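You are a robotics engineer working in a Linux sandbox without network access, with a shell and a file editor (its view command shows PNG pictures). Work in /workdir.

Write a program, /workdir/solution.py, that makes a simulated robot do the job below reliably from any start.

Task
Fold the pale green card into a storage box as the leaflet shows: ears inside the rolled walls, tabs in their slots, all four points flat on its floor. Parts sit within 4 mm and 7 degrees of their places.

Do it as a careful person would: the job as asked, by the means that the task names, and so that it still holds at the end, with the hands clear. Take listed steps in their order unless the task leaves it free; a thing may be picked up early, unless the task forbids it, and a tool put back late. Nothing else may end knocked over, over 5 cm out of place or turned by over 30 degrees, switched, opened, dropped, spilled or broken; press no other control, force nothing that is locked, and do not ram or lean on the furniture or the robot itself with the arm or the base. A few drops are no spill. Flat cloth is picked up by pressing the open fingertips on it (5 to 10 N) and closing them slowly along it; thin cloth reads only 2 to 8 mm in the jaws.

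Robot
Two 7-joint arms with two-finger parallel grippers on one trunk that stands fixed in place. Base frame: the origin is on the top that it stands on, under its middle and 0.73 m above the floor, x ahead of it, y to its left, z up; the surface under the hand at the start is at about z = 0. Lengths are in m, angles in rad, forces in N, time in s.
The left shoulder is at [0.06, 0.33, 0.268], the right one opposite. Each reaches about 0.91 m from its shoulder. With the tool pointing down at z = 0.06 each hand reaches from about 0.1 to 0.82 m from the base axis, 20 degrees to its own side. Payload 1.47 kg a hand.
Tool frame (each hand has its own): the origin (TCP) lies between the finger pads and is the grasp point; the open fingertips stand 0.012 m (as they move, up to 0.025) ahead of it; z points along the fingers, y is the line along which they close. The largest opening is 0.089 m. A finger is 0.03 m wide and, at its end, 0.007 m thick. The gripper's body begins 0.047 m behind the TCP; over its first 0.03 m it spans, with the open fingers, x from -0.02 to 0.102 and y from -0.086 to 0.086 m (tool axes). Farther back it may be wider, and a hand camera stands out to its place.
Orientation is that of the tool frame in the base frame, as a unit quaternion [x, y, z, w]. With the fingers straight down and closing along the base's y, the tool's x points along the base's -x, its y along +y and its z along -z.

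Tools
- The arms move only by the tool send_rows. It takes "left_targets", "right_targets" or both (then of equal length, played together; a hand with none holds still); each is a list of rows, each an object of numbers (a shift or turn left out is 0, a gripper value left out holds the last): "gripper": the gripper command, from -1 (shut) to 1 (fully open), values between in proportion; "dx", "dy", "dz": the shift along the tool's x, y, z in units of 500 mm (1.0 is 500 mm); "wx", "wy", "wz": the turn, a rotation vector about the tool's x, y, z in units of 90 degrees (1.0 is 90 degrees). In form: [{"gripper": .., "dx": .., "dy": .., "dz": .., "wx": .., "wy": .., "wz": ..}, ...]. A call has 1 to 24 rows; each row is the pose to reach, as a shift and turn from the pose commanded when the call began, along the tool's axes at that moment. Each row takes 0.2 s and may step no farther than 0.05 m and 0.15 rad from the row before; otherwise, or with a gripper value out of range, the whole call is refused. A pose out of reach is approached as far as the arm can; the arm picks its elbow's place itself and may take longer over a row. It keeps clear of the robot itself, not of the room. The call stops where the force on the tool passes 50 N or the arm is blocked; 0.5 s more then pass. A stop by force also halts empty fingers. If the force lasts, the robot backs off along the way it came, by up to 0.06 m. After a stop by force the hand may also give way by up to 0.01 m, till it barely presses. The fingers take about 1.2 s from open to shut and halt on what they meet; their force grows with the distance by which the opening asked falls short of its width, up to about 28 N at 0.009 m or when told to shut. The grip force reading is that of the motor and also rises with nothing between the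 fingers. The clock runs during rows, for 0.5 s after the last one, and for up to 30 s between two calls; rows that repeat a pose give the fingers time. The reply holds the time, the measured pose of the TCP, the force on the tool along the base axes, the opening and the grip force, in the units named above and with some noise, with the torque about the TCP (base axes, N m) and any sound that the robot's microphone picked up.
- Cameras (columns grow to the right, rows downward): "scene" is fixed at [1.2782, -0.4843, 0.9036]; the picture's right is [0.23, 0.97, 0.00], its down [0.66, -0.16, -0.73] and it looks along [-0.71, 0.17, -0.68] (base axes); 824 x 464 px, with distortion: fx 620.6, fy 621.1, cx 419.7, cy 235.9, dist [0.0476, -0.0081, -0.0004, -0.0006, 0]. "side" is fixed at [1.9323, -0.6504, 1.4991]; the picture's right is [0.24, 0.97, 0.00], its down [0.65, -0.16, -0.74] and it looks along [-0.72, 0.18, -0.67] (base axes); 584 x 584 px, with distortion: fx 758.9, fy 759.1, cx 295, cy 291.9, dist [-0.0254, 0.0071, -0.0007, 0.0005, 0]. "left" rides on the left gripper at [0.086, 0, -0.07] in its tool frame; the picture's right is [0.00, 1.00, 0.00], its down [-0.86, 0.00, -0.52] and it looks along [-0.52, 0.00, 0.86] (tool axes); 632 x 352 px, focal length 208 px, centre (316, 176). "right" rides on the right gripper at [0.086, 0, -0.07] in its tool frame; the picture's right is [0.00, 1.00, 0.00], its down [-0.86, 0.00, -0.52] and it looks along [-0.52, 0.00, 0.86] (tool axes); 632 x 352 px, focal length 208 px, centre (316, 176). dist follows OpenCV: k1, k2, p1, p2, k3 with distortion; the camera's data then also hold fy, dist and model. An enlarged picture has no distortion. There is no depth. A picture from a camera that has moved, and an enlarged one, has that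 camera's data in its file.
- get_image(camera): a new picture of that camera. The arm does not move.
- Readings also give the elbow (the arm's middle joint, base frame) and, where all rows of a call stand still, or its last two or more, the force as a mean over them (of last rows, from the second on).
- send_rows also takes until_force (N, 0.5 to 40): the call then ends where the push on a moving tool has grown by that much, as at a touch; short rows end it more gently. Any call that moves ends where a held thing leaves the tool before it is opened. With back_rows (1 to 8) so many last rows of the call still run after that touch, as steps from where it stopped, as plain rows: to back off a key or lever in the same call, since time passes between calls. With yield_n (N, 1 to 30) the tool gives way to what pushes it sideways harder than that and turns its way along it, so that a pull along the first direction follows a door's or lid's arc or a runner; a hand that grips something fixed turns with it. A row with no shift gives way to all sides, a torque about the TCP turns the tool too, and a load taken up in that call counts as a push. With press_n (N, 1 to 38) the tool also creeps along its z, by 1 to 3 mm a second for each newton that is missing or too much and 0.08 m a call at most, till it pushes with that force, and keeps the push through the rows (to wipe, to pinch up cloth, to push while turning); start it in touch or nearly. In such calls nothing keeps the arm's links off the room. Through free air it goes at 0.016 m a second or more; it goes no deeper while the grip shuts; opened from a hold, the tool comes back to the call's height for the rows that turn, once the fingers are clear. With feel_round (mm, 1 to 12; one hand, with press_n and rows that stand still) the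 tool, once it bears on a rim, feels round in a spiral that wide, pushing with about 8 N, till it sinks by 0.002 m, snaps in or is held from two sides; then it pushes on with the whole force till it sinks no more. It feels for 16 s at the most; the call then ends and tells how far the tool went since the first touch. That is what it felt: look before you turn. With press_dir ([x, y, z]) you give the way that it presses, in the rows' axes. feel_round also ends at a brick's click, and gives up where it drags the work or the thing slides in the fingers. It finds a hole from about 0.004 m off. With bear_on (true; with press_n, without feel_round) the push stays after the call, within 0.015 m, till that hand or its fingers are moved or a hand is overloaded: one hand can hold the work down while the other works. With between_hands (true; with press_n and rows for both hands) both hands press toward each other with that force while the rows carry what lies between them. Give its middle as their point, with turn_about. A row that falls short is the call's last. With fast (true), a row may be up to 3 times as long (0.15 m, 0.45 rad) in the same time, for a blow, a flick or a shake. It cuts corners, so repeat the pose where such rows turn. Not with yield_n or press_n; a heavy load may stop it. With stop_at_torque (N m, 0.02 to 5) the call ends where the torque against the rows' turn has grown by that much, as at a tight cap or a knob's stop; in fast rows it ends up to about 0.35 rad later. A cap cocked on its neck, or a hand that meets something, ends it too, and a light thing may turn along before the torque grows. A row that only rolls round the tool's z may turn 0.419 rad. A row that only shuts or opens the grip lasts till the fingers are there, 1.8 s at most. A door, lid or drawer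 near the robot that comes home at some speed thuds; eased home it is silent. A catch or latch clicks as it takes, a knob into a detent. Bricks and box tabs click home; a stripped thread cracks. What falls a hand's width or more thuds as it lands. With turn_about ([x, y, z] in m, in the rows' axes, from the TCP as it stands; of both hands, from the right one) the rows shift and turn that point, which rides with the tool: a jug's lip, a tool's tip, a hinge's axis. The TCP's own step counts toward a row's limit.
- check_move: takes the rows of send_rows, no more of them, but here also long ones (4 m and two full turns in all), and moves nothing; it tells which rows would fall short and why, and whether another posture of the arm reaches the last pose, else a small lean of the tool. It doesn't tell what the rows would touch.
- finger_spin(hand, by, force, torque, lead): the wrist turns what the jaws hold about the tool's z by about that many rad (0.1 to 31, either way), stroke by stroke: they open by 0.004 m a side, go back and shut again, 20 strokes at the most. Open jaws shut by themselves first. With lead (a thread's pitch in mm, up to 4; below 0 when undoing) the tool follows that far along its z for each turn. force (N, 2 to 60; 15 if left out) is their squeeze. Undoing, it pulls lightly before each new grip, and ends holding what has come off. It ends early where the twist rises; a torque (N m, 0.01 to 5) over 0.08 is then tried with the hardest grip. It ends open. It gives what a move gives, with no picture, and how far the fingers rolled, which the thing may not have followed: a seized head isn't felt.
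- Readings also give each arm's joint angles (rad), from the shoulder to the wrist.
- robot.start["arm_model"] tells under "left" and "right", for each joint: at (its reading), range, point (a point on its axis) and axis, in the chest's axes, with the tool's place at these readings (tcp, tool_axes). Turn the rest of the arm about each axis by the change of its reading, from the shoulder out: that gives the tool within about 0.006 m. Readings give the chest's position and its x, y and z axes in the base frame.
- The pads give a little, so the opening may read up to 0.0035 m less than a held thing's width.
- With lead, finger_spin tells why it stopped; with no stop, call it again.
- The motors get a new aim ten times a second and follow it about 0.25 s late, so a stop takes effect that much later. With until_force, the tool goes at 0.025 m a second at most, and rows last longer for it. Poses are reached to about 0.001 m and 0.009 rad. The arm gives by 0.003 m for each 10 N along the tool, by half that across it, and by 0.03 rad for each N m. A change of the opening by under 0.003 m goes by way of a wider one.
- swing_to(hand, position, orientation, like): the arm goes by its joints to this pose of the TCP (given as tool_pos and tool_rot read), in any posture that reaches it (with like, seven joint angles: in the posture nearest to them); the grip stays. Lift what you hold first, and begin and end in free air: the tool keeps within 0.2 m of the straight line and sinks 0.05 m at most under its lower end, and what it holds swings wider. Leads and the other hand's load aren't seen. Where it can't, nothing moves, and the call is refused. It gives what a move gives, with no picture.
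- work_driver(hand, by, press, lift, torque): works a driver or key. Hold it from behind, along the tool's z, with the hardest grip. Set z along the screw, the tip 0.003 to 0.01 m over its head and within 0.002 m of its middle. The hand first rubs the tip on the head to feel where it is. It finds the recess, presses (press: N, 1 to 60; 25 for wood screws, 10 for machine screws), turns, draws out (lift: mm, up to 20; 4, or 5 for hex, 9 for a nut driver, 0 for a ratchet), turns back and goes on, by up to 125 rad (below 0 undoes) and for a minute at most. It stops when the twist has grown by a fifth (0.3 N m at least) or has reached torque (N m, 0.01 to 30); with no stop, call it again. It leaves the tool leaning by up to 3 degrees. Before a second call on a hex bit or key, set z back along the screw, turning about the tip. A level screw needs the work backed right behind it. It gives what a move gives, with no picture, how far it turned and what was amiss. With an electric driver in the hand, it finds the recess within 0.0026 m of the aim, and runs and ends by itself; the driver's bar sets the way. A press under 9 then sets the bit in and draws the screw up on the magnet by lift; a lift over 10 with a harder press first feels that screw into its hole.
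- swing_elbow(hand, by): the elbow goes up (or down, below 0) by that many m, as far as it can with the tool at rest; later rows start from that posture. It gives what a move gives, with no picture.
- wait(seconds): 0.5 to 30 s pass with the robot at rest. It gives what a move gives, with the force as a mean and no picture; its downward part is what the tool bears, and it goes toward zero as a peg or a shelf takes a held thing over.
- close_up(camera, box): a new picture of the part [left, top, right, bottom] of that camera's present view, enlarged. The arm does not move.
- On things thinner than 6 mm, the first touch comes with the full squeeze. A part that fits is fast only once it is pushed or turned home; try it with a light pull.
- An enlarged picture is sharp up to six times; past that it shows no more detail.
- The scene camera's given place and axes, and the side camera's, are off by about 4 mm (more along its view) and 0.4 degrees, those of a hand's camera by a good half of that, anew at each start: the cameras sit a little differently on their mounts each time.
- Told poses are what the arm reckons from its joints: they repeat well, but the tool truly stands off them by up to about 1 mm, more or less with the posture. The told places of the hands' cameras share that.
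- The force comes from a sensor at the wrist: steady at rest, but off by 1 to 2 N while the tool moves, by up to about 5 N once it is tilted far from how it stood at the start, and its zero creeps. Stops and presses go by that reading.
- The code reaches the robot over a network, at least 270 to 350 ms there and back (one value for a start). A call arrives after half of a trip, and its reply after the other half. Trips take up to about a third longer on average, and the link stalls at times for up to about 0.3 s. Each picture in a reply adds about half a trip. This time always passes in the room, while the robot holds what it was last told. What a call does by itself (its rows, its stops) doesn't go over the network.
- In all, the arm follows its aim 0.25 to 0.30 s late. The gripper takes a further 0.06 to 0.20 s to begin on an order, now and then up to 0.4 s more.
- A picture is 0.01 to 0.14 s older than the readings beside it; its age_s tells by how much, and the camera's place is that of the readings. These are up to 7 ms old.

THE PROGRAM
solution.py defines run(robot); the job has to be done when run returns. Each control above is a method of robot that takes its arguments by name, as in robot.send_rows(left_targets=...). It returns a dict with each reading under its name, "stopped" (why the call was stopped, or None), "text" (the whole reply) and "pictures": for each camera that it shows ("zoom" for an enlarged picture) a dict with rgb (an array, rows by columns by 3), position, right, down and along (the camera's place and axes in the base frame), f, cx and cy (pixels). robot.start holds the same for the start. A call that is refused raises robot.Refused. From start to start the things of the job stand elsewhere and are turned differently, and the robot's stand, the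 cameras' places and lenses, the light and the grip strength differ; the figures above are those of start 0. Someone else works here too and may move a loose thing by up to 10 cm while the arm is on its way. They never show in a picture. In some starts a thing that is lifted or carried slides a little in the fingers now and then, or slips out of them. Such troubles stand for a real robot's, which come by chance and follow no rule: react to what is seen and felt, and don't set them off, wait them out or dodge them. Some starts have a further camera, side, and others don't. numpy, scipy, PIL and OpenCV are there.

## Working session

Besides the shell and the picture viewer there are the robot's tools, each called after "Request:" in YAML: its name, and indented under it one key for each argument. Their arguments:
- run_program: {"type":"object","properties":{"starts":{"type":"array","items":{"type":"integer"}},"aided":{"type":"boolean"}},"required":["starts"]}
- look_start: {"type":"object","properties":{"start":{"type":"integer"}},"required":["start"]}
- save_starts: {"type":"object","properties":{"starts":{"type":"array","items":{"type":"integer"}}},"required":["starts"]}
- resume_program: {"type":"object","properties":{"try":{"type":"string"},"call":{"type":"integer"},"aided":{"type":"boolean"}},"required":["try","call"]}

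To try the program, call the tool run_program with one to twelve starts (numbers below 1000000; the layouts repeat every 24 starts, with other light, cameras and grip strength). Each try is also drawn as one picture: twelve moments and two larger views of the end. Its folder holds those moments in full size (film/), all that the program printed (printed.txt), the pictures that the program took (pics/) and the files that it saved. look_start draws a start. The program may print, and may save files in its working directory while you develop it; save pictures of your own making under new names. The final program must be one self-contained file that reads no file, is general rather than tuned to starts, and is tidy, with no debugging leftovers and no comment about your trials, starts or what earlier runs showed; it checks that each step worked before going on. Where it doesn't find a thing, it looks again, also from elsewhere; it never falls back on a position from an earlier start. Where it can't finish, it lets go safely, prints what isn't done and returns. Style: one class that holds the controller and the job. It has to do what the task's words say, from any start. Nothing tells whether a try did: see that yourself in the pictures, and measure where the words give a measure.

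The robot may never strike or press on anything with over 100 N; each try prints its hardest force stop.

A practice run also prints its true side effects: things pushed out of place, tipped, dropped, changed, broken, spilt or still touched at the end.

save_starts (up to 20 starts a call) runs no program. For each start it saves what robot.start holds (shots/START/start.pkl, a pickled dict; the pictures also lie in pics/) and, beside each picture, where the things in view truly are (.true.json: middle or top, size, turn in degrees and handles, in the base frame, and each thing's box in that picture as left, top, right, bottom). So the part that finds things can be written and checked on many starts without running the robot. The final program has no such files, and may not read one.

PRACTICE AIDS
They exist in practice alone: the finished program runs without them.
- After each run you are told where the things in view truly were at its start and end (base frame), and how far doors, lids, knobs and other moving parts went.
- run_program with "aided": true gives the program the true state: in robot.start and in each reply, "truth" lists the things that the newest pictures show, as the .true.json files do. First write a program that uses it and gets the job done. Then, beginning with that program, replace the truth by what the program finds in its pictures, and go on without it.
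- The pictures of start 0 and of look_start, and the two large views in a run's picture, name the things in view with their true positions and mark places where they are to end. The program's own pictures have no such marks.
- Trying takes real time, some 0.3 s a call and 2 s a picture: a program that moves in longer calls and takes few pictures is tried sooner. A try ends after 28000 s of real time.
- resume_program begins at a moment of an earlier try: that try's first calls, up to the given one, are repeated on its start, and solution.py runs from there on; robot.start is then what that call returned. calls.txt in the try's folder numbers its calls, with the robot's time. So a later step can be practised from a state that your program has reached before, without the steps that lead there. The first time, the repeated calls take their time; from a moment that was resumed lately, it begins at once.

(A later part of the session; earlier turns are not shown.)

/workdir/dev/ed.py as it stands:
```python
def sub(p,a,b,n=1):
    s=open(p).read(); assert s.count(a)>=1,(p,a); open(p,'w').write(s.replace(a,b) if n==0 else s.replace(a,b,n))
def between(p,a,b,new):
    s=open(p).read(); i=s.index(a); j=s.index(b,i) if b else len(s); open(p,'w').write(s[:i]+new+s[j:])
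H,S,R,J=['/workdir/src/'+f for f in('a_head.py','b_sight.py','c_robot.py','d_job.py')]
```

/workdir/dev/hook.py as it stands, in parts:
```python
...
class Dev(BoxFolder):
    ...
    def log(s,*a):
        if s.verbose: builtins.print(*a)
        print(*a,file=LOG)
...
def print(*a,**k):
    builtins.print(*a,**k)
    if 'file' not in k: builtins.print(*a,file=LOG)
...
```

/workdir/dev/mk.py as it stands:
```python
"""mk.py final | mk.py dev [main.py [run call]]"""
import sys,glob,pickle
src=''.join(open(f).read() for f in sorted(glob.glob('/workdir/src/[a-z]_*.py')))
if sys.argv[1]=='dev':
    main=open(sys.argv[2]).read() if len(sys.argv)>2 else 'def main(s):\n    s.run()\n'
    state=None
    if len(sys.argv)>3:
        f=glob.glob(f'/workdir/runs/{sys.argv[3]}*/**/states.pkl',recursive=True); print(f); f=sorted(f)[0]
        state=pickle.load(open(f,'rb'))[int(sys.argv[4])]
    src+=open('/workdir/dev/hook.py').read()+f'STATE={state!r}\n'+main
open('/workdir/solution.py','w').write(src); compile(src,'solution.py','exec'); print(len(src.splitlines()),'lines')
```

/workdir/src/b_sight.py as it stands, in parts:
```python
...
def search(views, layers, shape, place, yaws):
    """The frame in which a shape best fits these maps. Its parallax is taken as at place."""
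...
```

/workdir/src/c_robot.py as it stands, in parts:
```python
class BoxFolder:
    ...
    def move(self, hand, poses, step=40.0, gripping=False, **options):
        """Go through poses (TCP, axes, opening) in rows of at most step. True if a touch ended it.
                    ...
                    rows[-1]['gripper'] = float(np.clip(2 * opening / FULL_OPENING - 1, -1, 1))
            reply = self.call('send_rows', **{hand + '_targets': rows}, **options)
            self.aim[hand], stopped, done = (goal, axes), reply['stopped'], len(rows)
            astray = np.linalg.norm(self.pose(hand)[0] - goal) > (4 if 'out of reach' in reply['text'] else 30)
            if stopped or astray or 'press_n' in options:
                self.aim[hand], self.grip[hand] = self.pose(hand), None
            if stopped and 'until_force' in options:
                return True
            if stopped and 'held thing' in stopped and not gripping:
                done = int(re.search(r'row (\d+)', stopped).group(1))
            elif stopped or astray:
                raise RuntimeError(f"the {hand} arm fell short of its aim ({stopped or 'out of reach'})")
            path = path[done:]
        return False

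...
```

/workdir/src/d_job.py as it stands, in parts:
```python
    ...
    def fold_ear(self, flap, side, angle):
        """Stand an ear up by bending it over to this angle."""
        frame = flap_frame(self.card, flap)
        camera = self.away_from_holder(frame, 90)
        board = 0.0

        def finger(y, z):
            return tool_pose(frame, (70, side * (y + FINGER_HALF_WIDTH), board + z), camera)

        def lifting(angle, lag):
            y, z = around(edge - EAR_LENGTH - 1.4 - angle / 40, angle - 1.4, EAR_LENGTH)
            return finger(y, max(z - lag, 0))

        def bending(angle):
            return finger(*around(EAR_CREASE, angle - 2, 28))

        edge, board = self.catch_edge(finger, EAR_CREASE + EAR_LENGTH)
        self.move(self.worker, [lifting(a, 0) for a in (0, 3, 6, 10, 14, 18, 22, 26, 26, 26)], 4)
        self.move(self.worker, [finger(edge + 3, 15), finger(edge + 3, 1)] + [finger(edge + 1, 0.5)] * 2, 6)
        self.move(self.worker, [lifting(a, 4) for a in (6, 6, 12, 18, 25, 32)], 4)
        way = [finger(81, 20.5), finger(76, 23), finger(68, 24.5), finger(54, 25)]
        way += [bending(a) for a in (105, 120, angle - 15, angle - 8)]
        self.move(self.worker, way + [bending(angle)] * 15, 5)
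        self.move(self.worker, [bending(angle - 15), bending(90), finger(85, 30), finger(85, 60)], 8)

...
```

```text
truly, at the end (base frame, m): pale green storage box middle [0.45, -0.235, 0.01], turned -90.0 degrees; pale green storage box back rim middle [0.503, -0.235, 0.06], turned to 93.5 degrees (shut 90.0, open 0.0); pale green storage box right rim middle [0.45, -0.289, 0.06], turned to 92.9 degrees (shut 90.0, open 0.0); pale green storage box front rim middle [0.397, -0.236, 0.06], turned to 92.3 degrees (shut 90.0, open 0.0); pale green storage box left rim middle [0.45, -0.182, 0.06], turned to 92.2 degrees (shut 90.0, open 0.0); pale green storage box right inner wall middle [0.45, -0.286, 0.036], turned to 86.3 degrees (shut 90.0, open 0.0); pale green storage box left inner wall middle [0.45, -0.185, 0.036], turned to 87.0 degrees (shut 90.0, open 0.0); pale green storage box back inner wall middle [0.5, -0.235, 0.036], turned to 85.7 degrees (shut 90.0, open 0.0); pale green storage box front inner wall middle [0.4, -0.236, 0.036], turned to 86.9 degrees (shut 90.0, open 0.0); pale green storage box back wall middle [0.505, -0.235, 0.035], turned to 89.4 degrees (shut 90.0, open 0.0); pale green storage box right wall middle [0.45, -0.291, 0.035], turned to 89.0 degrees (shut 90.0, open 0.0); pale green storage box front wall middle [0.395, -0.236, 0.035], turned to 89.4 degrees (shut 90.0, open 0.0); pale green storage box left wall middle [0.45, -0.18, 0.035], turned to 89.0 degrees (shut 90.0, open 0.0); pale green storage box right far ear middle [0.503, -0.271, 0.035], turned to 89.4 degrees (shut 90.0, open 0.0); pale green storage box left near ear middle [0.503, -0.199, 0.035], turned to 89.4 degrees (shut 90.0, open 0.0); pale green storage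 box right near ear middle [0.397, -0.272, 0.035], turned to 89.4 degrees (shut 90.0, open 0.0)
truly, parts that move: pale green storage box front point turns from -90 (shut) to 0 (open) degrees: -0 at the start, -123.7 to 90 on the way, -88.2 at the end; pale green storage box front inner wall turns from 90 (shut) to 0 (open) degrees: -0 at the start, -0 to 118.9 on the way, 86.9 at the end; pale green storage box front rim turns from 90 (shut) to 0 (open) degrees: -0 at the start, -0.1 to 95.9 on the way, 92.3 at the end; pale green storage box front wall turns from 90 (shut) to 0 (open) degrees: -0 at the start, -0.3 to 90.6 on the way, 89.4 at the end; pale green storage box right near ear turns from 90 (shut) to 0 (open) degrees: -0 at the start, -0.1 to 145.7 on the way, 89.4 at the end; pale green storage box left far ear turns from 90 (shut) to 0 (open) degrees: -0 at the start, -0 to 145.5 on the way, 89.4 at the end; pale green storage box right wall turns from 90 (shut) to 0 (open) degrees: -0 at the start, -0.3 to 92.2 on the way, 89 at the end; pale green storage box right rim turns from 90 (shut) to 0 (open) degrees: -0 at the start, -0.1 to 95.6 on the way, 92.9 at the end
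{'layout': 15}
[200] !! fold_ear: the right arm fell short of its aim (stopped in row 17 (right hand): the force on the tool passed its limit at 57 N (the readings are from after the stop); the commanded pose is now the measured one)
[200] !! fold_ears: the right arm fell short of its aim (stopped in row 17 (right hand): the force on the tool passed its limit at 57 N (the readings are from after the stop); the commanded pose is now the measured one)
[200] !! fold_flap: the right arm fell short of its aim (stopped in row 17 (right hand): the force on the tool passed its limit at 57 N (the readings are from after the stop); the commanded pose is now the measured one)
Trouble: the right arm fell short of its aim (stopped in row 17 (right hand): the force on the tool passed its limit at 57 N (the readings are from after the stop); the commanded pose is now the measured one)
RIMS before l:88.8,92.2,87.0 r:88.9,92.9,86.3 b:89.4,92.8,86.4 f:89.4,91.9,87.2
The box is folded: all four walls stand and their tabs have clicked home.
RIMS after l:89.0,92.2,87.0 r:89.0,92.9,86.3 b:89.4,93.5,85.7 f:89.4,92.3,86.9
END 516 l:89,92,87,?,89,? r:89,93,86,?,89,89 b:89,94,86,? f:89,92,87,? [88. 88. 88. 88.]

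start 50: the program ran to its end; ended at 1022 s after 486 calls; force stops 0; side effects: none; picture: runs/064_start50/film.png
truly, at the start (base frame, m): pale green storage box middle [0.512, -0.332, 0.01], turned 178.0 degrees; storage box leaflet middle [0.331, -0.502, 0.142], turned 133.0 degrees; pale green storage box front point middle [0.517, -0.158, 0.01], turned to -0.0 degrees (shut -90.0, open 0.0); pale green storage box front inner wall middle [0.516, -0.198, 0.01], turned to -0.0 degrees (shut 90.0, open 0.0); pale green storage box front rim middle [0.515, -0.224, 0.01], turned to -0.0 degrees (shut 90.0, open 0.0); pale green storage box right near ear middle [0.435, -0.257, 0.01], turned to -0.0 degrees (shut 90.0, open 0.0); pale green storage box front wall middle [0.514, -0.251, 0.01], turned to -0.0 degrees (shut 90.0, open 0.0); pale green storage box back point middle [0.507, -0.505, 0.01], turned to -0.0 degrees (shut -90.0, open 0.0); pale green storage box back inner wall middle [0.508, -0.465, 0.01], turned to -0.0 degrees (shut 90.0, open 0.0); pale green storage box right far ear middle [0.431, -0.401, 0.01], turned to -0.0 degrees (shut 90.0, open 0.0); pale green storage box back rim middle [0.509, -0.439, 0.01], turned to -0.0 degrees (shut 90.0, open 0.0); pale green storage box back wall middle [0.51, -0.412, 0.01], turned to -0.0 degrees (shut 90.0, open 0.0); storage box board middle [0.452, -0.388, 0.005], turned 133.0 degrees; pale green storage box left far ear middle [0.594, -0.262, 0.01], turned to -0.0 degrees (shut 90.0, open 0.0); pale green storage box right wall middle [0.432, -0.329, 0.01], turned to -0.0 degrees (shut 90.0, open 0.0); pale green storage box right rim middle [0.405, -0.328, 0.01], turned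 to -0.0 degrees (shut 90.0, open 0.0)
truly, at the end (base frame, m): pale green storage box middle [0.449, -0.232, 0.01], turned -94.0 degrees; pale green storage box front rim middle [0.396, -0.228, 0.06], turned to 91.8 degrees (shut 90.0, open 0.0); pale green storage box left rim middle [0.453, -0.178, 0.06], turned to 94.6 degrees (shut 90.0, open 0.0); pale green storage box right rim middle [0.446, -0.285, 0.06], turned to 94.7 degrees (shut 90.0, open 0.0); pale green storage box back rim middle [0.502, -0.235, 0.06], turned to 93.4 degrees (shut 90.0, open 0.0); pale green storage box front inner wall middle [0.399, -0.228, 0.036], turned to 87.4 degrees (shut 90.0, open 0.0); pale green storage box left inner wall middle [0.453, -0.181, 0.036], turned to 84.6 degrees (shut 90.0, open 0.0); pale green storage box right inner wall middle [0.446, -0.282, 0.036], turned to 84.4 degrees (shut 90.0, open 0.0); pale green storage box back inner wall middle [0.499, -0.235, 0.036], turned to 85.7 degrees (shut 90.0, open 0.0); pale green storage box front wall middle [0.394, -0.228, 0.035], turned to 89.4 degrees (shut 90.0, open 0.0); pale green storage box left wall middle [0.453, -0.176, 0.035], turned to 88.9 degrees (shut 90.0, open 0.0); pale green storage box right wall middle [0.446, -0.287, 0.035], turned to 88.9 degrees (shut 90.0, open 0.0); pale green storage box back wall middle [0.504, -0.235, 0.035], turned to 89.4 degrees (shut 90.0, open 0.0); pale green storage box left far ear middle [0.399, -0.192, 0.035], turned to 89.4 degrees (shut 90.0, open 0.0); pale green storage box right near ear middle [0.394, -0.264, 0.035], turned to 89.4 degrees (shut 90.0, open 0.0); pale green storage box left near ear middle [0.504, -0.199, 0.035], turned to 89.4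 degrees (shut 90.0, open 0.0)
truly, parts that move: pale green storage box front point turns from -90 (shut) to 0 (open) degrees: -0 at the start, -121.9 to 89.9 on the way, -88.1 at the end; pale green storage box front inner wall turns from 90 (shut) to 0 (open) degrees: -0 at the start, -0 to 109.2 on the way, 87.4 at the end; pale green storage box front rim turns from 90 (shut) to 0 (open) degrees: -0 at the start, -0.1 to 96.2 on the way, 91.8 at the end; pale green storage box right near ear turns from 90 (shut) to 0 (open) degrees: -0 at the start, -0 to 144.3 on the way, 89.4 at the end; pale green storage box front wall turns from 90 (shut) to 0 (open) degrees: -0 at the start, -0.3 to 90.6 on the way, 89.4 at the end; pale green storage box back point turns from -90 (shut) to 0 (open) degrees: -0 at the start, -123.2 to 89.9 on the way, -88.3 at the end; pale green storage box back inner wall turns from 90 (shut) to 0 (open) degrees: -0 at the start, -0.1 to 98.4 on the way, 85.7 at the end; pale green storage box right far ear turns from 90 (shut) to 0 (open) degrees: -0 at the start, -0 to 135.5 on the way, 89.4 at the end
{'layout': 2}
Trouble: the left arm fell short of its aim (out of reach)
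RIMS before l:88.8,94.6,84.5 r:88.8,94.8,84.4 b:89.4,93.0,86.1 f:89.4,91.4,87.8
The box is folded: all four walls stand and their tabs have clicked home.
RIMS after l:88.9,94.6,84.6 r:88.9,94.7,84.4 b:89.4,93.4,85.7 f:89.4,91.8,87.4
END 486 l:89,95,85,?,89,89 r:89,95,84,?,89,? b:89,93,86,? f:89,92,87,? [88. 88. 88. 88.]
```

```bash
cd /workdir; mkdir -p bak/064 && cp src/*.py bak/064/; grep -n '!! fold_ear:' runs/064_start39/log.txt | cut -c1-50; n=$(grep -n '!! fold_ear:' runs/064_start39/log.txt | cut -d: -f1); sed -n "$((n-32)),$((n+2))p" runs/064_start39/log.txt | sed 's/  */ /g' | cut -c1-200
```

```text
216:[200] !! fold_ear: the right arm fell short of
 [171] r tip [ 69. -116. 59.8] err [-1. -0.4 -0.2] F [-0.7 -0.2 0.1] o 0.0 FH [ 0.1 -0.9 13. ] q [-1. 0.4 0.8 1.2]
 [172] r tip [ 70.1 -115.2 59.8] err [ 0.1 0.4 -0.2] F [-0.4 -0.2 -0.1] o 0.0 FH [ 0.2 -1. 13.3] q [-1. 0.4 0.8 1.2]
 [173] r tip [ 70.5 -114.7 6.4] err [0.5 0.7 0.4] F [-0.3 -0.1 -0.3] o 0.0 FH [-0. -0.9 13. ] q [-0.9 0.6 0.7 1.1]
 [174] r tip [ 70.4 -114.9 0.1] err [0. 0. 0.] F [-0.5 0. -0.3] o 0.0 FH [ 0.5 -0.8 13. ] q [-0.8 0.6 0.7 1.1]
 [175] r tip [ 70.5 -110.5 0. ] err [0.5 0.4 0.1] F [-0.5 -0.2 -0.1] o 0.0 FH [ 0.2 -0.6 12.9] q [-0.8 0.6 0.7 1.1]
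 [176] r tip [ 71. -108.4 0.2] err [1.1 1. 0.3] F [-0.4 -0.3 -0.1] o 0.0 FH [ 0.3 -0.6 13.1] q [-0.8 0.6 0.7 1.1]
 [177] r tip [ 70.9 -108.5 0.2] err [1. 0.1 0.3] F [-0.8 -0.5 -0.3] o 0.0 FH [ 0.3 -0.6 12.9] q [-0.8 0.6 0.7 1.1]
 [178] r tip [ 71. -108.4 0. ] err [ 1. -0.5 0.1] F [ 0.6 -2.6 1.1] o 0.0 FH [ 0.2 -0.7 13.1] q [-0.8 0.6 0.7 1.1]
 [179] r tip [ 71. -108. 0.2] err [ 1. -0.9 0.3] F [ 1. -3.7 -0.3] o 0.0 FH [-0. -0.4 13.2] q [-0.8 0.6 0.7 1.1]
[179] edge [93.6 0.1]
 [180] r tip [ 70.4 -103.5 17.3] err [ 0.4 -0.7 -0.5] F [ 0.6 -2.7 0.1] o 0.0 FH [-0. -0.2 13.2] q [-0.9 0.5 0.7 1.1]
 [181] r tip [ 70. -108.8 0.2] err [ 0.1 0.6 -0.4] F [-0.5 -0.3 -0.1] o 0.0 FH [ 1.3 -1.3 11.3] q [-0.8 0.6 0.7 1.1]
 [182] r tip [ 70.8 -100. 17.7] err [0.8 0.6 0.2] F [ 0.2 -2.1 0. ] o 0.0 FH [ 0.2 0.1 13.1] q [-0.9 0.5 0.7 1.2]
 [184] r tip [ 71. -43.9 17.1] err [ 1. 0.5 -0.1] F [-0.6 -0.5 0.2] o 0.0 FH [ 0.6 -0.1 13.1] q [-0.9 0.5 0.7 1.3]
 [185] r tip [ 70.9 -99.5 60.2] err [1. 0.4 0.1] F [-0.4 -0.4 -0.1] o 0.0 FH [ 1.1 -0.3 13. ] q [-1. 0.4 0.8 1.3]
[185] > fold_ear [2, 1, 147]
 [186] r tip [ 70.2 -99.7 156.5] err [ 0.2 0.2 -0.1] F [-0.6 -0.1 -0.6] o 0.0 FH [ 0.8 0.1 13.2] q [-1.2 0.1 1. 1.5]
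 [187] r tip [ 71.3 115.8 59.9] err [ 1.4 0.3 -0.1] F [-0.4 -0.3 -0.4] o 0.0 FH [ 1.3 -0.8 12.9] q [-0.9 0.5 0.8 1.7]
 [188] r tip [ 70.3 115.9 59.8] err [ 0.4 0.3 -0.2] F [-0.4 -0.3 -0.3] o 0.0 FH [ 1.2 -1. 13. ] q [-0.9 0.5 0.8 1.7]
 [189] r tip [ 69.8 115.7 6. ] err [-0.1 0.1 0. ] F [-0.6 -0.2 -0.3] o 0.0 FH [ 1.3 -0.9 12.8] q [-0.8 0.6 0.7 1.6]
 [190] r tip [ 70.6 115.4 0.1] err [0. 0. 0.] F [-0.5 -0.5 -0.4] o 0.0 FH [ 1.3 -0.6 13. ] q [-0.7 0.6 0.7 1.6]
 [191] r tip [ 70.2 110.9 0. ] err [ 0.2 -0.2 0.1] F [-0.3 -1.3 1.1] o 0.0 FH [ 1.1 -0.6 13. ] q [-0.7 0.6 0.7 1.6]
 [192] r tip [ 69.6 109.9 0.1] err [-0.4 0.3 0.2] F [-0.6 -0.2 -0.3] o 0.0 FH [ 0.9 -0.5 13.1] q [-0.7 0.6 0.7 1.6]
 [193] r tip [ 69.5 108.9 0. ] err [-0.5 0.1 0.1] F [-0.3 -0.5 -0.1] o 0.0 FH [ 1.1 -0.6 12.9] q [-0.7 0.6 0.7 1.6]
 [194] r tip [ 70.2 108.3 0.1] err [0.2 0.3 0.2] F [-1.6 1.6 -0.3] o 0.0 FH [ 1.3 -0.4 13. ] q [-0.7 0.6 0.7 1.6]
 [195] r tip [ 70.4 108. 0.1] err [0.4 0.8 0.2] F [-0.7 0.6 -0.5] o 0.0 FH [ 1.2 -0.7 13. ] q [-0.7 0.6 0.7 1.6]
 [196] r tip [ 70.5 107.6 0. ] err [0.5 1.2 0.1] F [0. 2.2 0.1] o 0.0 FH [ 1.3 -0.5 13.1] q [-0.7 0.6 0.7 1.6]
[196] edge [92.1 0.1]
 [197] r tip [ 69.9 101.9 17.7] err [-0. 0.4 -0.1] F [-0.4 -0.2 -0.3] o 0.0 FH [ 0.7 -1. 12.9] q [-0.8 0.5 0.7 1.6]
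 [198] r tip [ 70.2 108.5 0.1] err [ 0.2 0.3 -0.5] F [-0.8 0. -0.5] o 0.0 FH [ 0.7 -0.8 13. ] q [-0.7 0.6 0.7 1.6]
 [199] r tip [ 70.3 100.1 17.2] err [ 0.3 0.7 -0.3] F [-0.3 2.3 -0.1] o 0.0 FH [ 0.8 -0.5 13.2] q [-0.8 0.5 0.7 1.6]
 <200> stops so far: 1, the hardest at 57 N | stopped in row 17 (right hand): the force on the tool passed its limit at 57 N (the readings are from after the stop); the commanded pose is now the measu
[200] !! fold_ear: the right arm fell short of its aim (stopped in row 17 (right hand): the force on the tool passed its limit at 57 N (the readings are from after the stop); the commanded pose is now
[200] !! fold_ears: the right arm fell short of its aim (stopped in row 17 (right hand): the force on the tool passed its limit at 57 N (the readings are from after the stop); the commanded pose is no
[200] !! fold_flap: the right arm fell short of its aim (stopped in row 17 (right hand): the force on the tool passed its limit at 57 N (the readings are from after the stop); the commanded pose is no
```

```bash
cd /workdir && for s in 84 71 67 50; do echo == $s; n=$(grep -n 'Trouble.*out of reach' runs/064_start$s/log.txt | head -1 | cut -d: -f1); sed -n "$((n-7)),$((n+5))p" runs/064_start$s/log.txt | sed 's/  */ /g' | cut -c1-330; done
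```

```text
== 84
 [385] r tip [53.1 -0.5 1.6] err [ 1.5 -0.6 7.7] F [-6.9 -1.9 19.8] o 12.9 FH [ 0.6 0.9 13. ] q [-0.6 0.4 0.6 1.5]
 [386] snap l:92,92,87,-91,82,83 r:89,96,85,-91,82,82
 [387] r tip [56.6 -0.8 98.9] err [-0.9 -0.9 -1. ] F [-0.3 -0.6 -1.3] o 44.4 FH [ 0.5 1.4 13.4] q [-0.8 0.1 0.8 1.7]
 [388] snap l:92,92,87,-91,82,83 r:89,94,85,-88,82,82
 [389] r tip [ 56.6 0.3 156.1] err [-0.9 0.2 -1.4] F [-0.6 0.1 -1.4] o 44.4 FH [ 0.7 1.5 13.5] q [-0.8 0. 1. 1.8]
 [390] l tip [-49.8 20.2 90.2] err [ -0.3 2.8 -10. ] F [ 0.5 0.7 -0.6] o 0.0 FH [ 0.5 0.7 -0.6] q [ 0.3 -2.2 0. 0.4]
 <391> left hand out of reach, approached as far as the arm can: row 7 (row 7: the arm would meet the other arm; short by 0.018 m and 0.0 rad)
Trouble: the left arm fell short of its aim (out of reach)
 [393] l tip [-191. 231.8 189.7] err [-0.4 -0.4 -0.3] F [ 0.6 0.8 -0.4] o 0.0 FH [ 0.6 0.8 -0.4] q [ 0.1 0.1 0.9 -0. ]
 [394] l tip [-190.9 232.6 190.7] err [-0.5 0.4 0.7] F [ 0.6 1. -0.5] o 0.0 FH [ 0.6 1. -0.5] q [0.2 0.1 0.9 0. ]
 [395] r tip [ -0.5 -0.5 190. ] err [-0.5 -0.4 -1. ] F [-0.4 -0. -1.2] o 0.0 FH [ 0.8 0.4 -0.5] q [-0.7 -0.2 1.1 2. ]
 [396] r tip [ -0.2 0.5 190.6] err [-0.1 0.4 -0.4] F [-0.1 0.2 -1.2] o 0.0 FH [ 0.8 0.6 -0.2] q [-0.7 -0.2 1.1 2. ]
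[397 t821] look q[0.96] [88. 0. 88. 0.] card [115.6 -97.4 43.5] err [-0.3 -1.6 -0.3] l:92,92,87,-91,82,83 r:89,94,85,-88,82,82
== 71
 [445] snap l:?,90,89,-87,89,89 r:?,?,87,-88,?,89 b:90,96,85,-91 f:90,92,87,?
 [446] l tip [56.9 0.1 98.4] err [-0.7 0.2 -1.5] F [ 0.2 0.2 -0.3] o 44.5 FH [ 0.2 -1.7 11.8] q [ 0.9 0.4 0.9 -0.9]
 [447] snap l:89,90,89,-88,89,89 r:?,?,?,?,89,89 b:89,93,86,? f:90,92,87,-89
 [448] l tip [ 57.8 0.2 155.5] err [ 0.2 0.2 -2.1] F [ 0.3 0. -0.5] o 44.9 FH [ 0.1 -1.8 11.7] q [ 0.8 0.4 1.1 -1. ]
 [449] r tip [-49. 21.9 87.3] err [ -1.6 1.8 -11.9] F [ 0.6 -1. 0.3] o 0.0 FH [ 0.6 -1. 0.3] q [ 0.2 -0.9 0. -0.8]
 <450> right hand out of reach, approached as far as the arm can: row 4 (row 4: the arm would meet the other arm; short by 0.005 m and 0.017 rad)
[450] !! fold_flap: the right arm fell short of its aim (out of reach)
Trouble: the right arm fell short of its aim (out of reach)
 <451> left hand out of reach, approached as far as the arm can: row 1
 [452] l tip [ -0.1 0.5 189.5] err [-0. 0.5 -1.5] F [ 0.4 0. -0.2] o 0.0 FH [ 0.2 -0.8 -0.1] q [ 0.8 0.6 1.3 -1. ]
 [453] l tip [ -0. -0.7 190.7] err [ 0. -0.7 -0.3] F [ 0.3 -0.1 0. ] o 0.0 FH [ 0.2 -0.8 0. ] q [ 0.8 0.6 1.3 -0.9]
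[454 t974] look q[0.99] [88. 88. 88. 88.] card [ 36.3 -95.1 -45.2] err [ 0.4 -1. 0.1] l:89,90,89,?,?,89 r:89,92,87,?,89,? b:89,93,86,? f:89,92,87,-88
RIMS before l:88.9,90.3,88.9 r:88.9,92.3,86.8 b:89.4,92.9,86.2 f:89.4,92.4,86.8
== 67
 [496] snap l:?,87,92,-87,89,89 r:?,?,88,-87,?,89 b:90,95,86,-90 f:90,92,87,?
 [497] l tip [57.3 -0.4 99.7] err [-0.2 -0.4 -0.3] F [ 0.3 0.2 -0.8] o 44.8 FH [ 0.1 -0.3 12.3] q [ 0.6 0.3 0.8 -0.8]
 [498] snap l:89,87,92,-87,?,89 r:?,91,?,?,89,89 b:89,91,88,? f:90,92,87,-89
 [499] l tip [ 57.6 -0.1 157.6] err [ 0.1 -0.1 0. ] F [ 0.8 0.2 -0.8] o 44.8 FH [ 0.2 -0.3 12.2] q [ 0.5 0.3 1. -0.8]
 [500] r tip [-50.7 22. 86.1] err [ -1.9 1.5 -12.8] F [ 0.4 -0.1 -0.2] o 0.0 FH [ 0.4 -0.1 -0.2] q [ 0.2 -1. 0. -0.7]
 <501> right hand out of reach, approached as far as the arm can: row 4 (row 4: the arm would meet the other arm; short by 0.015 m and 0.07 rad)
[501] !! fold_flap: the right arm fell short of its aim (out of reach)
Trouble: the right arm fell short of its aim (out of reach)
 <502> left hand out of reach, approached as far as the arm can: row 1
 [503] l tip [ 0.4 -0.8 190.9] err [ 0.4 -0.8 -0.1] F [ 0.5 0.2 -0.6] o 0.0 FH [ 0.2 -0.2 -0.1] q [ 0.4 0.3 1.2 -0.6]
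 [504] l tip [ -0.4 0.5 190.8] err [-0.4 0.5 -0.2] F [ 0.5 -0. -0.7] o 0.0 FH [ 0.3 -0.2 0. ] q [ 0.4 0.3 1.2 -0.6]
[505 t1030] look q[0.99] [88. 88. 88. 88.] card [ 34.6 -98.9 -45.1] err [-0.2 0.2 -0.1] l:89,87,92,?,?,89 r:89,91,88,?,89,? b:89,91,88,? f:89,92,87,-88
RIMS before l:88.8,87.4,91.8 r:88.8,90.8,88.3 b:89.4,91.4,87.8 f:89.4,91.9,87.2
== 50
 [444] r tip [54.3 0.2 2.9] err [1.5 0.2 9.4] F [-5.7 -4.6 23.5] o 11.6 FH [-0.7 0.9 12.3] q [-2.2 -0.6 0.7 2.3]
 [445] snap l:?,95,84,-88,89,89 r:?,?,84,-88,?,89 b:90,95,86,-90 f:89,91,88,?
 [446] r tip [ 56.8 -0.1 100.4] err [-0.7 -0.1 0.3] F [0. 0. 0.1] o 45.6 FH [-0.6 0.8 12.5] q [-1.9 -0.3 0.8 2. ]
 [447] snap l:89,95,84,-88,89,89 r:?,?,?,?,89,89 b:89,93,86,? f:89,91,88,-88
 [448] r tip [ 57. -0.6 157.3] err [-0.5 -0.5 -0.4] F [ 0.1 -0.2 0. ] o 45.6 FH [-0.7 1.1 12.3] q [-1.8 0. 1. 1.8]
 [449] l tip [-53. 20.3 90.2] err [-1.2 2.3 -9.1] F [-0.5 1.3 0.2] o 0.0 FH [-0.5 1.3 0.2] q [ 0.3 -2.2 0. 0.5]
 <450> left hand out of reach, approached as far as the arm can: row 8 (row 8: the arm would meet the other arm; short by 0.036 m and 0.0 rad)
Trouble: the left arm fell short of its aim (out of reach)
 [452] l tip [-203.4 220.2 189.6] err [-0.5 -0.9 -0.4] F [-0.4 0.7 0.4] o 0.0 FH [-0.4 0.7 0.4] q [ 0.2 0.1 0.9 -0. ]
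 [453] l tip [-202.8 221.1 189.7] err [-0.2 0.2 -0.3] F [-0.3 0.8 0.7] o 0.0 FH [-0.3 0.8 0.7] q [ 0.2 0.1 0.9 -0. ]
 [454] r tip [ -0.2 0.2 191.3] err [-0.3 0.2 0.3] F [0.3 0. 0.1] o 0.0 FH [-0.2 0.6 0.8] q [-2.1 0.4 1.2 1.5]
 [455] r tip [ -0.2 0.3 191.2] err [-0.3 0.3 0.2] F [0.1 0.1 0. ] o 0.0 FH [-0.2 0.6 0.7] q [-2.1 0.4 1.2 1.5]
[456 t969] look q[1.0] [88. 88. 88. 88.] card [113.3 -98.6 -45.9] err [-0.9 0.1 0.3] l:89,95,84,?,89,? r:89,95,84,?,89,89 b:89,93,86,? f:89,91,88,?
```

```bash
cd /workdir && n=$(grep -n '!! fold_ear:' runs/064_start39/log.txt | cut -d: -f1); sed -n "$((n+3)),$((n+32))p" runs/064_start39/log.txt | sed 's/  */ /g' | cut -c1-200; ls runs/064_start39 runs/064_start39/film; grep -n "57 N\|force on the tool" runs/064_start39/calls.txt | head -3 | cut -c1-300; sed -n '195,215p' runs/064_start39/calls.txt | cut -c1-200
```

```text
Trouble: the right arm fell short of its aim (stopped in row 17 (right hand): the force on the tool passed its limit at 57 N (the readings are from after the stop); the commanded pose is now the measu
 <201> right hand out of reach, approached as far as the arm can: row 1 | stops so far: 1, the hardest at 57 N
 <202> stops so far: 1, the hardest at 57 N
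 [202] r tip [70. 59. 43.4] err [-0. -0.6 -1.2] F [-0.6 -0.2 -0.4] o 44.9 FH [ 0.6 -0.2 1.1] q [-0.7 0.4 0.7 1.6]
 <203> stops so far: 1, the hardest at 57 N
 [203] r tip [ 70.2 58.4 155.9] err [ 0.1 -1.2 -1.7] F [-0.7 -0.2 -0.5] o 44.9 FH [0.5 0.1 1.3] q [-0.8 0.1 1. 1.8]
 <204> stops so far: 1, the hardest at 57 N
 [204] l tip [-47.9 16.5 99.7] err [ 0.1 -0.4 -0.4] F [ 0.9 -0.5 0.1] o 0.0 FH [ 0.9 -0.5 0.1] q [-0.5 -0.8 -0.4 -0.7]
 <205> stops so far: 1, the hardest at 57 N
 [205] l tip [-183.5 239.8 190.4] err [-0.1 0.2 0.4] F [ 0.8 -0.4 0.1] o 0.0 FH [ 0.8 -0.4 0.1] q [ 0.7 0.4 1. -0.3]
 <206> stops so far: 1, the hardest at 57 N
 [206] l tip [-183.8 239.5 190.4] err [-0.1 0.1 0.4] F [ 0.8 -0.3 0. ] o 0.0 FH [ 0.8 -0.3 0. ] q [ 0.7 0.5 1. -0.3]
 <207> stops so far: 1, the hardest at 57 N
 [207] r tip [ 0.3 -0.7 190.2] err [ 0.3 -0.7 -0.8] F [-0.5 -0.3 -0.7] o 0.0 FH [ 0.9 -0.8 0.5] q [-0.7 -0.2 1.1 2. ]
 <208> stops so far: 1, the hardest at 57 N
 [208] r tip [ 0.2 -0.7 190.2] err [ 0.3 -0.7 -0.8] F [-0.6 -0.5 -0.4] o 0.0 FH [ 0.8 -0.6 0. ] q [-0.7 -0.2 1.1 2. ]
[209 t463] look q[0.86] [88. 0. 0. 0.] card [114.3 -92.2 37.7] err [ 0.7 1. -0.1] l:92,93,86,-91,83,83 r:0,1,?,?,83,40
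[209] > fold_flap [2]
[209] > hold [2]
 <210> stops so far: 1, the hardest at 57 N
 [210] l tip [-49.8 17.8 95.4] err [-0.3 -0.2 -0.1] F [ 0.6 -0.1 0.6] o 0.0 FH [ 0.6 -0.1 0.6] q [-0.7 -1.1 -0.4 -0.4]
 <211> stops so far: 1, the hardest at 57 N
 [211] l tip [-49.6 17.8 95.4] err [-0.3 -0.3 -0.1] F [ 0.6 -0.3 0.2] o 0.0 FH [ 0.6 -0.3 0.2] q [-0.7 -1.1 -0.4 -0.4]
 <212> stops so far: 1, the hardest at 57 N
 [212] l tip [-49.1 18. 66.1] err [ 0.2 -0.1 0.6] F [ 0.6 -0.4 0.3] o 0.0 FH [ 0.6 -0.4 0.3] q [-0.8 -0.9 -0.5 -0.5]
 <213> stops so far: 1, the hardest at 57 N
 [213] l tip [-48.7 17.9 55.2] err [0. 0. 0.] F [ 0.9 -0.7 0.8] o 0.0 FH [ 0.9 -0.7 0.8] q [-0.8 -0.9 -0.5 -0.5]
 <214> stops so far: 1, the hardest at 57 N
 [214] l tip [-48.6 18.1 54.3] err [0. 0. 0.] F [-0.2 -1.7 11.7] o 0.0 FH [-0.2 -1.7 11.7] q [-0.8 -0.8 -0.6 -0.5]
 <215> stops so far: 1, the hardest at 57 N
runs/064_start39:
calls.txt
film
film.png
log.txt
pics
printed.txt
solution.py
states.pkl

runs/064_start39/film:
00_0s.png
01_52s.png
02_88s.png
03_126s.png
04_190s.png
05_264s.png
06_415s.png
07_575s.png
08_748s.png
09_876s.png
10_1023s.png
11_1079s.png
195 433.4 s send_rows
196 434.9 s send_rows
197 437.9 s send_rows
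198 440.1 s send_rows
199 443.1 s send_rows
200 447.2 s send_rows
201 448.6 s swing_elbow
202 450.3 s send_rows
203 451.8 s send_rows
204 453.7 s send_rows
205 458.3 s send_rows
206 459.4 s send_rows
207 461.5 s send_rows
208 462.6 s send_rows
209 462.9 s get_image
210 467.9 s send_rows
211 469.1 s send_rows
212 470.6 s send_rows
213 473.9 s send_rows
214 475.8 s send_rows
215 477.4 s send_rows
```

```bash
cd /workdir && ls runs/064_start39/pics | grep -v json | sed -n '18,40p' | tr '\n' ' '; grep -n "look q" runs/064_start39/log.txt | sed 's/  */ /g' | cut -c1-150 | sed -n '5,14p'; python dev/walls.py 64 88 85 58 71 67 50| cut -c1-230
```

```text
152_zoom.png 157_zoom.png 159_zoom.png 162_zoom.png 168_zoom.png 170_zoom.png 173_zoom.png 181_right.png 196_right.png 205_right.png 248_right.png 256_right.png 285_right.png 309_zoom.png 316_zoom.png 319_zoom.png 322_zoom.png 325_right.png 327_zoom.png 331_zoom.png 333_zoom.png 336_zoom.png 342_zoom.png 159:[149 t325] look q[0.96] [88. 0. 0. 0.] card [ 116. -98.8 -134.5] err [0.3 1.4 0.1] l:89,95,84,-88,83,83
171:[162 t363] look q[0.97] [88. 0. 0. 0.] card [ 115.7 -100.6 45.2] err [ 0.3 1.4 -0.2] l:89,93,86,-88,83,83
180:[170 t379] look q[0.89] [88. 0. 0. 0.] card [ 116.1 -100.7 45.2] err [-0.1 1.7 -0.1] l:91,93,86,-90,83,83
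235:[209 t463] look q[0.86] [88. 0. 0. 0.] card [114.3 -92.2 37.7] err [ 0.7 1. -0.1] l:92,93,86,-91,83,83 r:0,1,?,?,83,40
252:[217 t479] look q[0.82] [88. 0. 0. 0.] card [114.7 -92.3 37.6] err [ 0.3 1.2 -0.2] l:92,93,86,-91,83,83 r:0,?,?,?,83,40
379:[281 t610] look q[0.82] [88. 0. 48. 0.] card [114.5 -92.4 37.3] err [ 0.2 0.9 -0.3] l:92,93,86,-92,83,83 r:57,?,44,-53,83,83
426:[308 t659] look q[0.94] [88. 0. 88. 0.] card [114.5 -93.3 37.3] err [0.4 1.7 0. ] l:92,93,87,-92,83,83 r:89,95,84,-88,83,83
448:[319 t687] look q[0.99] [88. 0. 88. 0.] card [114.1 -98.5 134.9] err [ 0.7 1.1 -0. ] l:92,93,87,-91,83,83 r:89,92,87,-88,83,83
464:[327 t703] look q[0.94] [88. 0. 88. 0.] card [114.2 -98.4 134.9] err [ 0.6 1. -0. ] l:92,93,87,-91,83,83 r:90,92,87,-89,83,83
540:[366 t783] look q[0.91] [88. 48. 88. 0.] card [114.2 -97.1 134.6] err [ 0.5 1. -0. ] l:89,92,87,-88,83,? r:90,93,86,-89,86,83 f:44,?,?,?
== 50 {'layout': 2}
   l  <d 10.5 5> 28,16 21,84 21,60 |R 31,86 68,106 K h 96,86 h <seat 4.5 17> 96,85 95,84
   r  <d 10.2 4> 27,15 22,82 22,58 18,44 |R 18,44 35,82 72,99 K h 91,91 <seat 4.2 17> 96,85 95,84
   f  <d 6.2 5> 21,15 30,71 26,53 |R 38,77 64,109 K 85,96 <seat 4.3 17> 95,86 <seat 3.7 23> 96,85 96,84 94,85
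   b  <d 10.3 4> 27,17 27,77 32,49 |R 47,69 83,83 K h 86,94 <seat 3.1 18> 94,86 <seat 3.0 24> 95,86 93,86
   END 486 l:89,95,85,?,89,89 r:89,95,84,?,89,? b:89,93,86,? f:89,92,87,? [88. 88. 88. 88.]
== 58 {'layout': 10}
     <d 2.7 4> <d 2.4 4> <d 6.7 4> 26,17 18,86 
    [118] !! crease_flap: SLIP c
   l  <d 2.8 5> 6,0 <d 1.7 5> 5,0 <d 1.7 4> 14,30 19,83 20,62 |R 28,86 56,118 73,110 <seat 4.6 18> 73,110 <seat 5.0 16> 74,109 <seat 5.3 17> 74,109 <seat 5.1 18> 74,109 <seat 4.4 16> 72,111 <seat 4.3 24> 77,101 77,102 45,67
   l  |R 52,79 78,88 K h 86,93 <seat 3.1 16> 96,86 94,85
   r  <d 4.5 5> 26,15 23,80 22,59 17,43 |R 34,83 65,106 72,105 K <seat 3.0 17> 96,86 93,86
   f  <d 2.7 6> <d 1.9 4> <d 4.9 4> 23,15 27,73 25,55 |R 34,81 54,120 K 84,97 <seat 3.6 17> 93,88 <seat 3.1 22> 95,86 93,86
     <d 1.9 4> <d 2.0 6> 4,4 <d 3.1 6> 25,15 
    [629] !! crease_flap: SLIP b
   b  <d 1.6 5> 6,4 <d 1.6 4> 5,3 <d 1.6 6> 28,16 22,79 24,59 |R 33,84 49,127 K 83,98 <seat 3.4 18> 94,87 <seat 3.2 25> 95,86 92,87
   END 762 l:89,86,93,?,89,89 r:89,91,89,?,?,89 b:89,93,86,? f:89,92,87,? [88. 88. 88. 88.]
== 67 {'layout': 19}
   l  <d 4.9 5> 27,16 21,81 20,58 |R 30,85 59,115 72,109 <seat 5.5 17> 72,109 <seat 5.5 17> 73,109 <seat 5.2 18> 73,109 <seat 5.4 16> 74,109 <seat 5.2 18> 72,111 K <seat 1.0 18> 96,86 93,86
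   r  <d 4.9 5> 26,15 24,79 22,58 17,42 |R 34,83 71,101 74,104 K h <seat 3.7 16> 95,86 94,86
   f  <d 3.4 5> <d 2.3 5> 4,4 <d 4.4 5> 21,15 28,72 25,56 |R 34,82 56,118 K 83,98 <seat 4.5 18> 85,95 <seat 2.9 24> 94,86 95,86 93,86
   b  <d 3.8 5> 4,4 <d 3.0 5> 4,4 <d 4.6 8> 27,16 25,79 24,57 |R 34,83 53,122 K 88,93 <seat 3.7 16> 93,87 <seat 3.4 24> 95,86 91,88
   END 535 l:89,87,92,?,?,89 r:89,91,88,?,89,? b:89,92,87,? f:89,92,87,-88 [88. 88. 88. 88.]
== 71 {'layout': 23}
   l  <d 11.4 5> 31,16 22,83 21,60 |R 29,82 58,113 K h 88,93 <seat 3.9 17> 95,86 93,87
   r  <d 10.8 6> 30,15 25,80 23,56 19,44 |R 36,80 h 73,98 K h 95,86 <seat 3.7 18> 95,85 96,85 95,84
   f  <d 10.9 4> 27,16 31,74 26,54 |R 37,77 60,112 K 88,92 <seat 4.2 18> 89,92 <seat 2.4 24> 94,87 95,86 93,86
   b  <d 10.4 4> 27,16 24,80 23,56 |R 33,82 56,118 K h 95,86 <seat 3.6 22> 95,86 <seat 1.9 36> 96,85 93,86
   END 481 l:89,90,89,?,?,89 r:89,92,87,?,89,? b:89,93,86,? f:89,93,87,-88 [88. 88. 88. 88.]
== 85 {'layout': 13}
     <d 6.9 4> 28,16 
    [93] !! crease_flap: SLIP b
   l  <d 2.3 4> 4,4 <d 2.0 5> 5,4 <d 2.1 4> 22,21 14,88 17,65 |R 25,89 45,129 73,110 <seat 5.3 17> 73,110 <seat 5.2 17> 74,109 <seat 5.4 17> 74,109 <seat 5.5 18> 74,109 <seat 4.9 17> 72,111 <seat 4.8 24> 76,103 44,76
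   l  |R 50,87 76,91 K h 83,98 <seat 3.8 18> 96,86 93,86
   r  <d 8.0 5> 26,15 24,78 22,58 17,42 |R 34,83 72,99 74,104 <seat 5.4 19> 74,104 K h <seat 3.8 16> 96,85 94,85
     <d 7.1 4> 22,16 26,75 
    [443] !! crease_flap: SLIP d
   f  <d 18.0 5> 15,29 22,80 20,60 |R 28,87 45,128 K h 83,98 <seat 4.0 18> 89,92 <seat 3.6 22> 92,89 94,87 92,87
   b  <d 6.3 5> 20,15 24,77 23,58 |R 32,84 49,127 K 88,93 <seat 3.6 18> 93,87 <seat 3.5 27> 95,86 91,88
   END 628 l:89,85,94,?,89,89 r:89,91,88,?,?,89 b:89,92,87,? f:89,92,88,? [88. 88. 88. 88.]
== 88 {'layout': 16}
   r  <d 10.1 7> 30,16 22,82 21,59 |R 30,83 66,106 K h 94,88 <seat 3.9 17> 96,85 94,85
   l  <d 11.6 6> 28,17 21,85 18,62 |R 30,87 56,119 73,110 <seat 5.2 17> 73,110 <seat 5.3 18> 74,109 <seat 5.5 17> 74,109 <seat 5.6 18> 74,109 <seat 5.1 16> 73,110 <seat 4.4 22> 74,105 65,103
   l  |R 64,103 77,96 K 82,100 <seat 3.7 17> 96,86 93,86
   b  <d 7.7 5> 25,15 28,75 25,56 |R 35,81 56,119 K 86,95 <seat 3.9 16> 93,88 <seat 2.6 20> 96,84 94,85
   f  <d 9.1 5> 26,15 26,76 26,55 |R 39,77 68,107 K 92,88 <seat 3.8 19> 94,86 <seat 3.0 26> 95,86 95,85 93,86
   END 524 l:89,90,89,?,89,? r:89,88,91,?,89,89 b:89,92,87,? f:89,93,86,? [88. 88. 88. 88.]
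```

View /workdir/runs/064_start39/film.png

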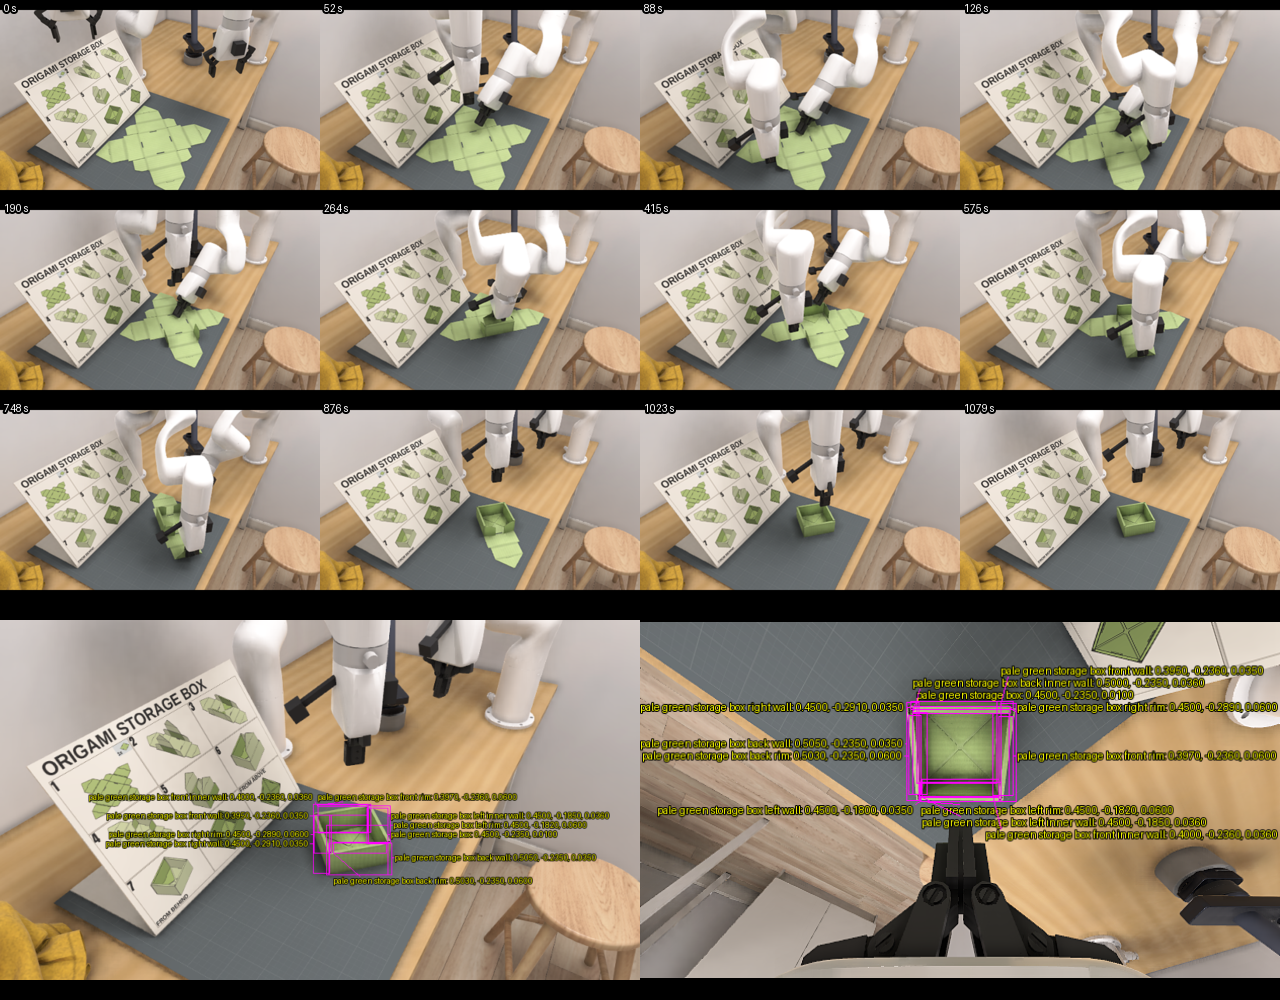

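```bash
cd /workdir && python - <<'E'
import glob,re
n=0;m=0;F=[]
for f in glob.glob('runs/06[134]_start*/log.txt'):
    ph=None
    for l in open(f):
        g=re.match(r'\[\d+\] > (\w+)',l)
        if g: ph=g.group(1); m+=ph=='fold_ear'
        if ph=='fold_ear' and 'held thing' in l: n+=1; print(f,l[:140])
        g=re.search(r'tip \[([^\]]*)\] err \[[^\]]*\] F \[([^\]]*)\]',l)
        if ph=='fold_ear' and g:
            t=[float(x) for x in g.group(1).split()]
            if abs(t[1])<50 and t[2]<25: F.append(sum(float(x)**2 for x in g.group(2).split())**.5)
print(n,m,len(F),sorted(F)[-8:])
exec(open('dev/ed.py').read())
sub(J,"""        self.move(self.worker, way + [bending(angle)] * 15, 5)
""","""        if self.move(self.worker, way, 5, until_force=15):
            raise RuntimeError('an ear did not give way')
        self.move(self.worker, [bending(angle)] * 14)
""")
sub(J,"for a in (105, 120, angle - 15, angle - 8)]","for a in (105, 120, angle - 15, angle - 8, angle)]")
E
sed -n '/def fold_ear(/,/def fold_ears/p' src/d_job.py; grep -n "until_force" src/*.py
```

```text
0 152 148 [1.3674794331177345, 1.3928388277184118, 1.3964240043768943, 1.407124727947029, 1.4212670403551897, 1.4352700094407325, 1.5297058540778357, 1.5524174696260025]
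    def fold_ear(self, flap, side, angle):
        """Stand an ear up by bending it over to this angle."""
        frame = flap_frame(self.card, flap)
        camera = self.away_from_holder(frame, 90)
        board = 0.0

        def finger(y, z):
            return tool_pose(frame, (70, side * (y + FINGER_HALF_WIDTH), board + z), camera)

        def lifting(angle, lag):
            y, z = around(edge - EAR_LENGTH - 1.4 - angle / 40, angle - 1.4, EAR_LENGTH)
            return finger(y, max(z - lag, 0))

        def bending(angle):
            return finger(*around(EAR_CREASE, angle - 2, 28))

        edge, board = self.catch_edge(finger, EAR_CREASE + EAR_LENGTH)
        self.move(self.worker, [lifting(a, 0) for a in (0, 3, 6, 10, 14, 18, 22, 26, 26, 26)], 4)
        self.move(self.worker, [finger(edge + 3, 15), finger(edge + 3, 1)] + [finger(edge + 1, 0.5)] * 2, 6)
        self.move(self.worker, [lifting(a, 4) for a in (6, 6, 12, 18, 25, 32)], 4)
        way = [finger(81, 20.5), finger(76, 23), finger(68, 24.5), finger(54, 25)]
        way += [bending(a) for a in (105, 120, angle - 15, angle - 8, angle)]
        if self.move(self.worker, way, 5, until_force=15):
            raise RuntimeError('an ear did not give way')
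        self.move(self.worker, [bending(angle)] * 14)
        self.move(self.worker, [bending(angle - 15), bending(90), finger(85, 30), finger(85, 60)], 8)

    def fold_ears(self, flap):
src/c_robot.py:63:            if stopped and 'until_force' in options:
src/c_robot.py:119:        if not self.move(hand, [self.shifted(hand, -depth * UP)], 1.0, until_force=force):
src/d_job.py:170:        self.move(self.worker, [hook(WALL_MIDDLE + distance, top - HOOK_DEPTH)] * 2, 3, until_force=12)
src/d_job.py:204:        if self.move(self.worker, [grasp(self.card, 0, 40)], 5, until_force=5):
src/d_job.py:289:        if self.move(self.worker, way, 5, until_force=15):
src/d_job.py:330:        if self.move(self.worker, [pad(x, z) for x, z in scoop], 4, until_force=10):
```

```bash
cd /workdir && python dev/mk.py final && awk 'length>120' solution.py | wc -l && python - <<'E'
import ast,re
src=open('/workdir/solution.py').read(); t=ast.parse(src)
names=[n.id for n in ast.walk(t) if isinstance(n,ast.Name) and isinstance(n.ctx,ast.Load)]+[n.attr for n in ast.walk(t) if isinstance(n,ast.Attribute)]
for n in ast.walk(t):
    if isinstance(n,ast.FunctionDef) and n.name not in names and not n.name.startswith('__'): print('unused def',n.name)
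for n in t.body:
    if isinstance(n,ast.Assign):
        for x in ast.walk(n.targets[0]):
            if isinstance(x,ast.Name) and x.id not in names: print('unused const',x.id)
import builtins
defined=set(dir(builtins))|{n.id for n in ast.walk(t) if isinstance(n,ast.Name) and isinstance(n.ctx,ast.Store)}|{n.name for n in ast.walk(t) if isinstance(n,(ast.FunctionDef,ast.ClassDef))}|{a.arg for a in ast.walk(t) if isinstance(a,ast.arg)}|{'re','cv2','np','least_squares','Rotation','trouble'}
print('undefined',{n.id for n in ast.walk(t) if isinstance(n,ast.Name) and n.id not in defined})
print(re.findall(r'open\(|truth|pickle',src))
E
mkdir -p bak/065 && cp src/*.py bak/065/ && cp solution.py bak/solution_065.py
```

```text
967 lines
0
unused const CAMERA_OFFSET
undefined set()
[]
```

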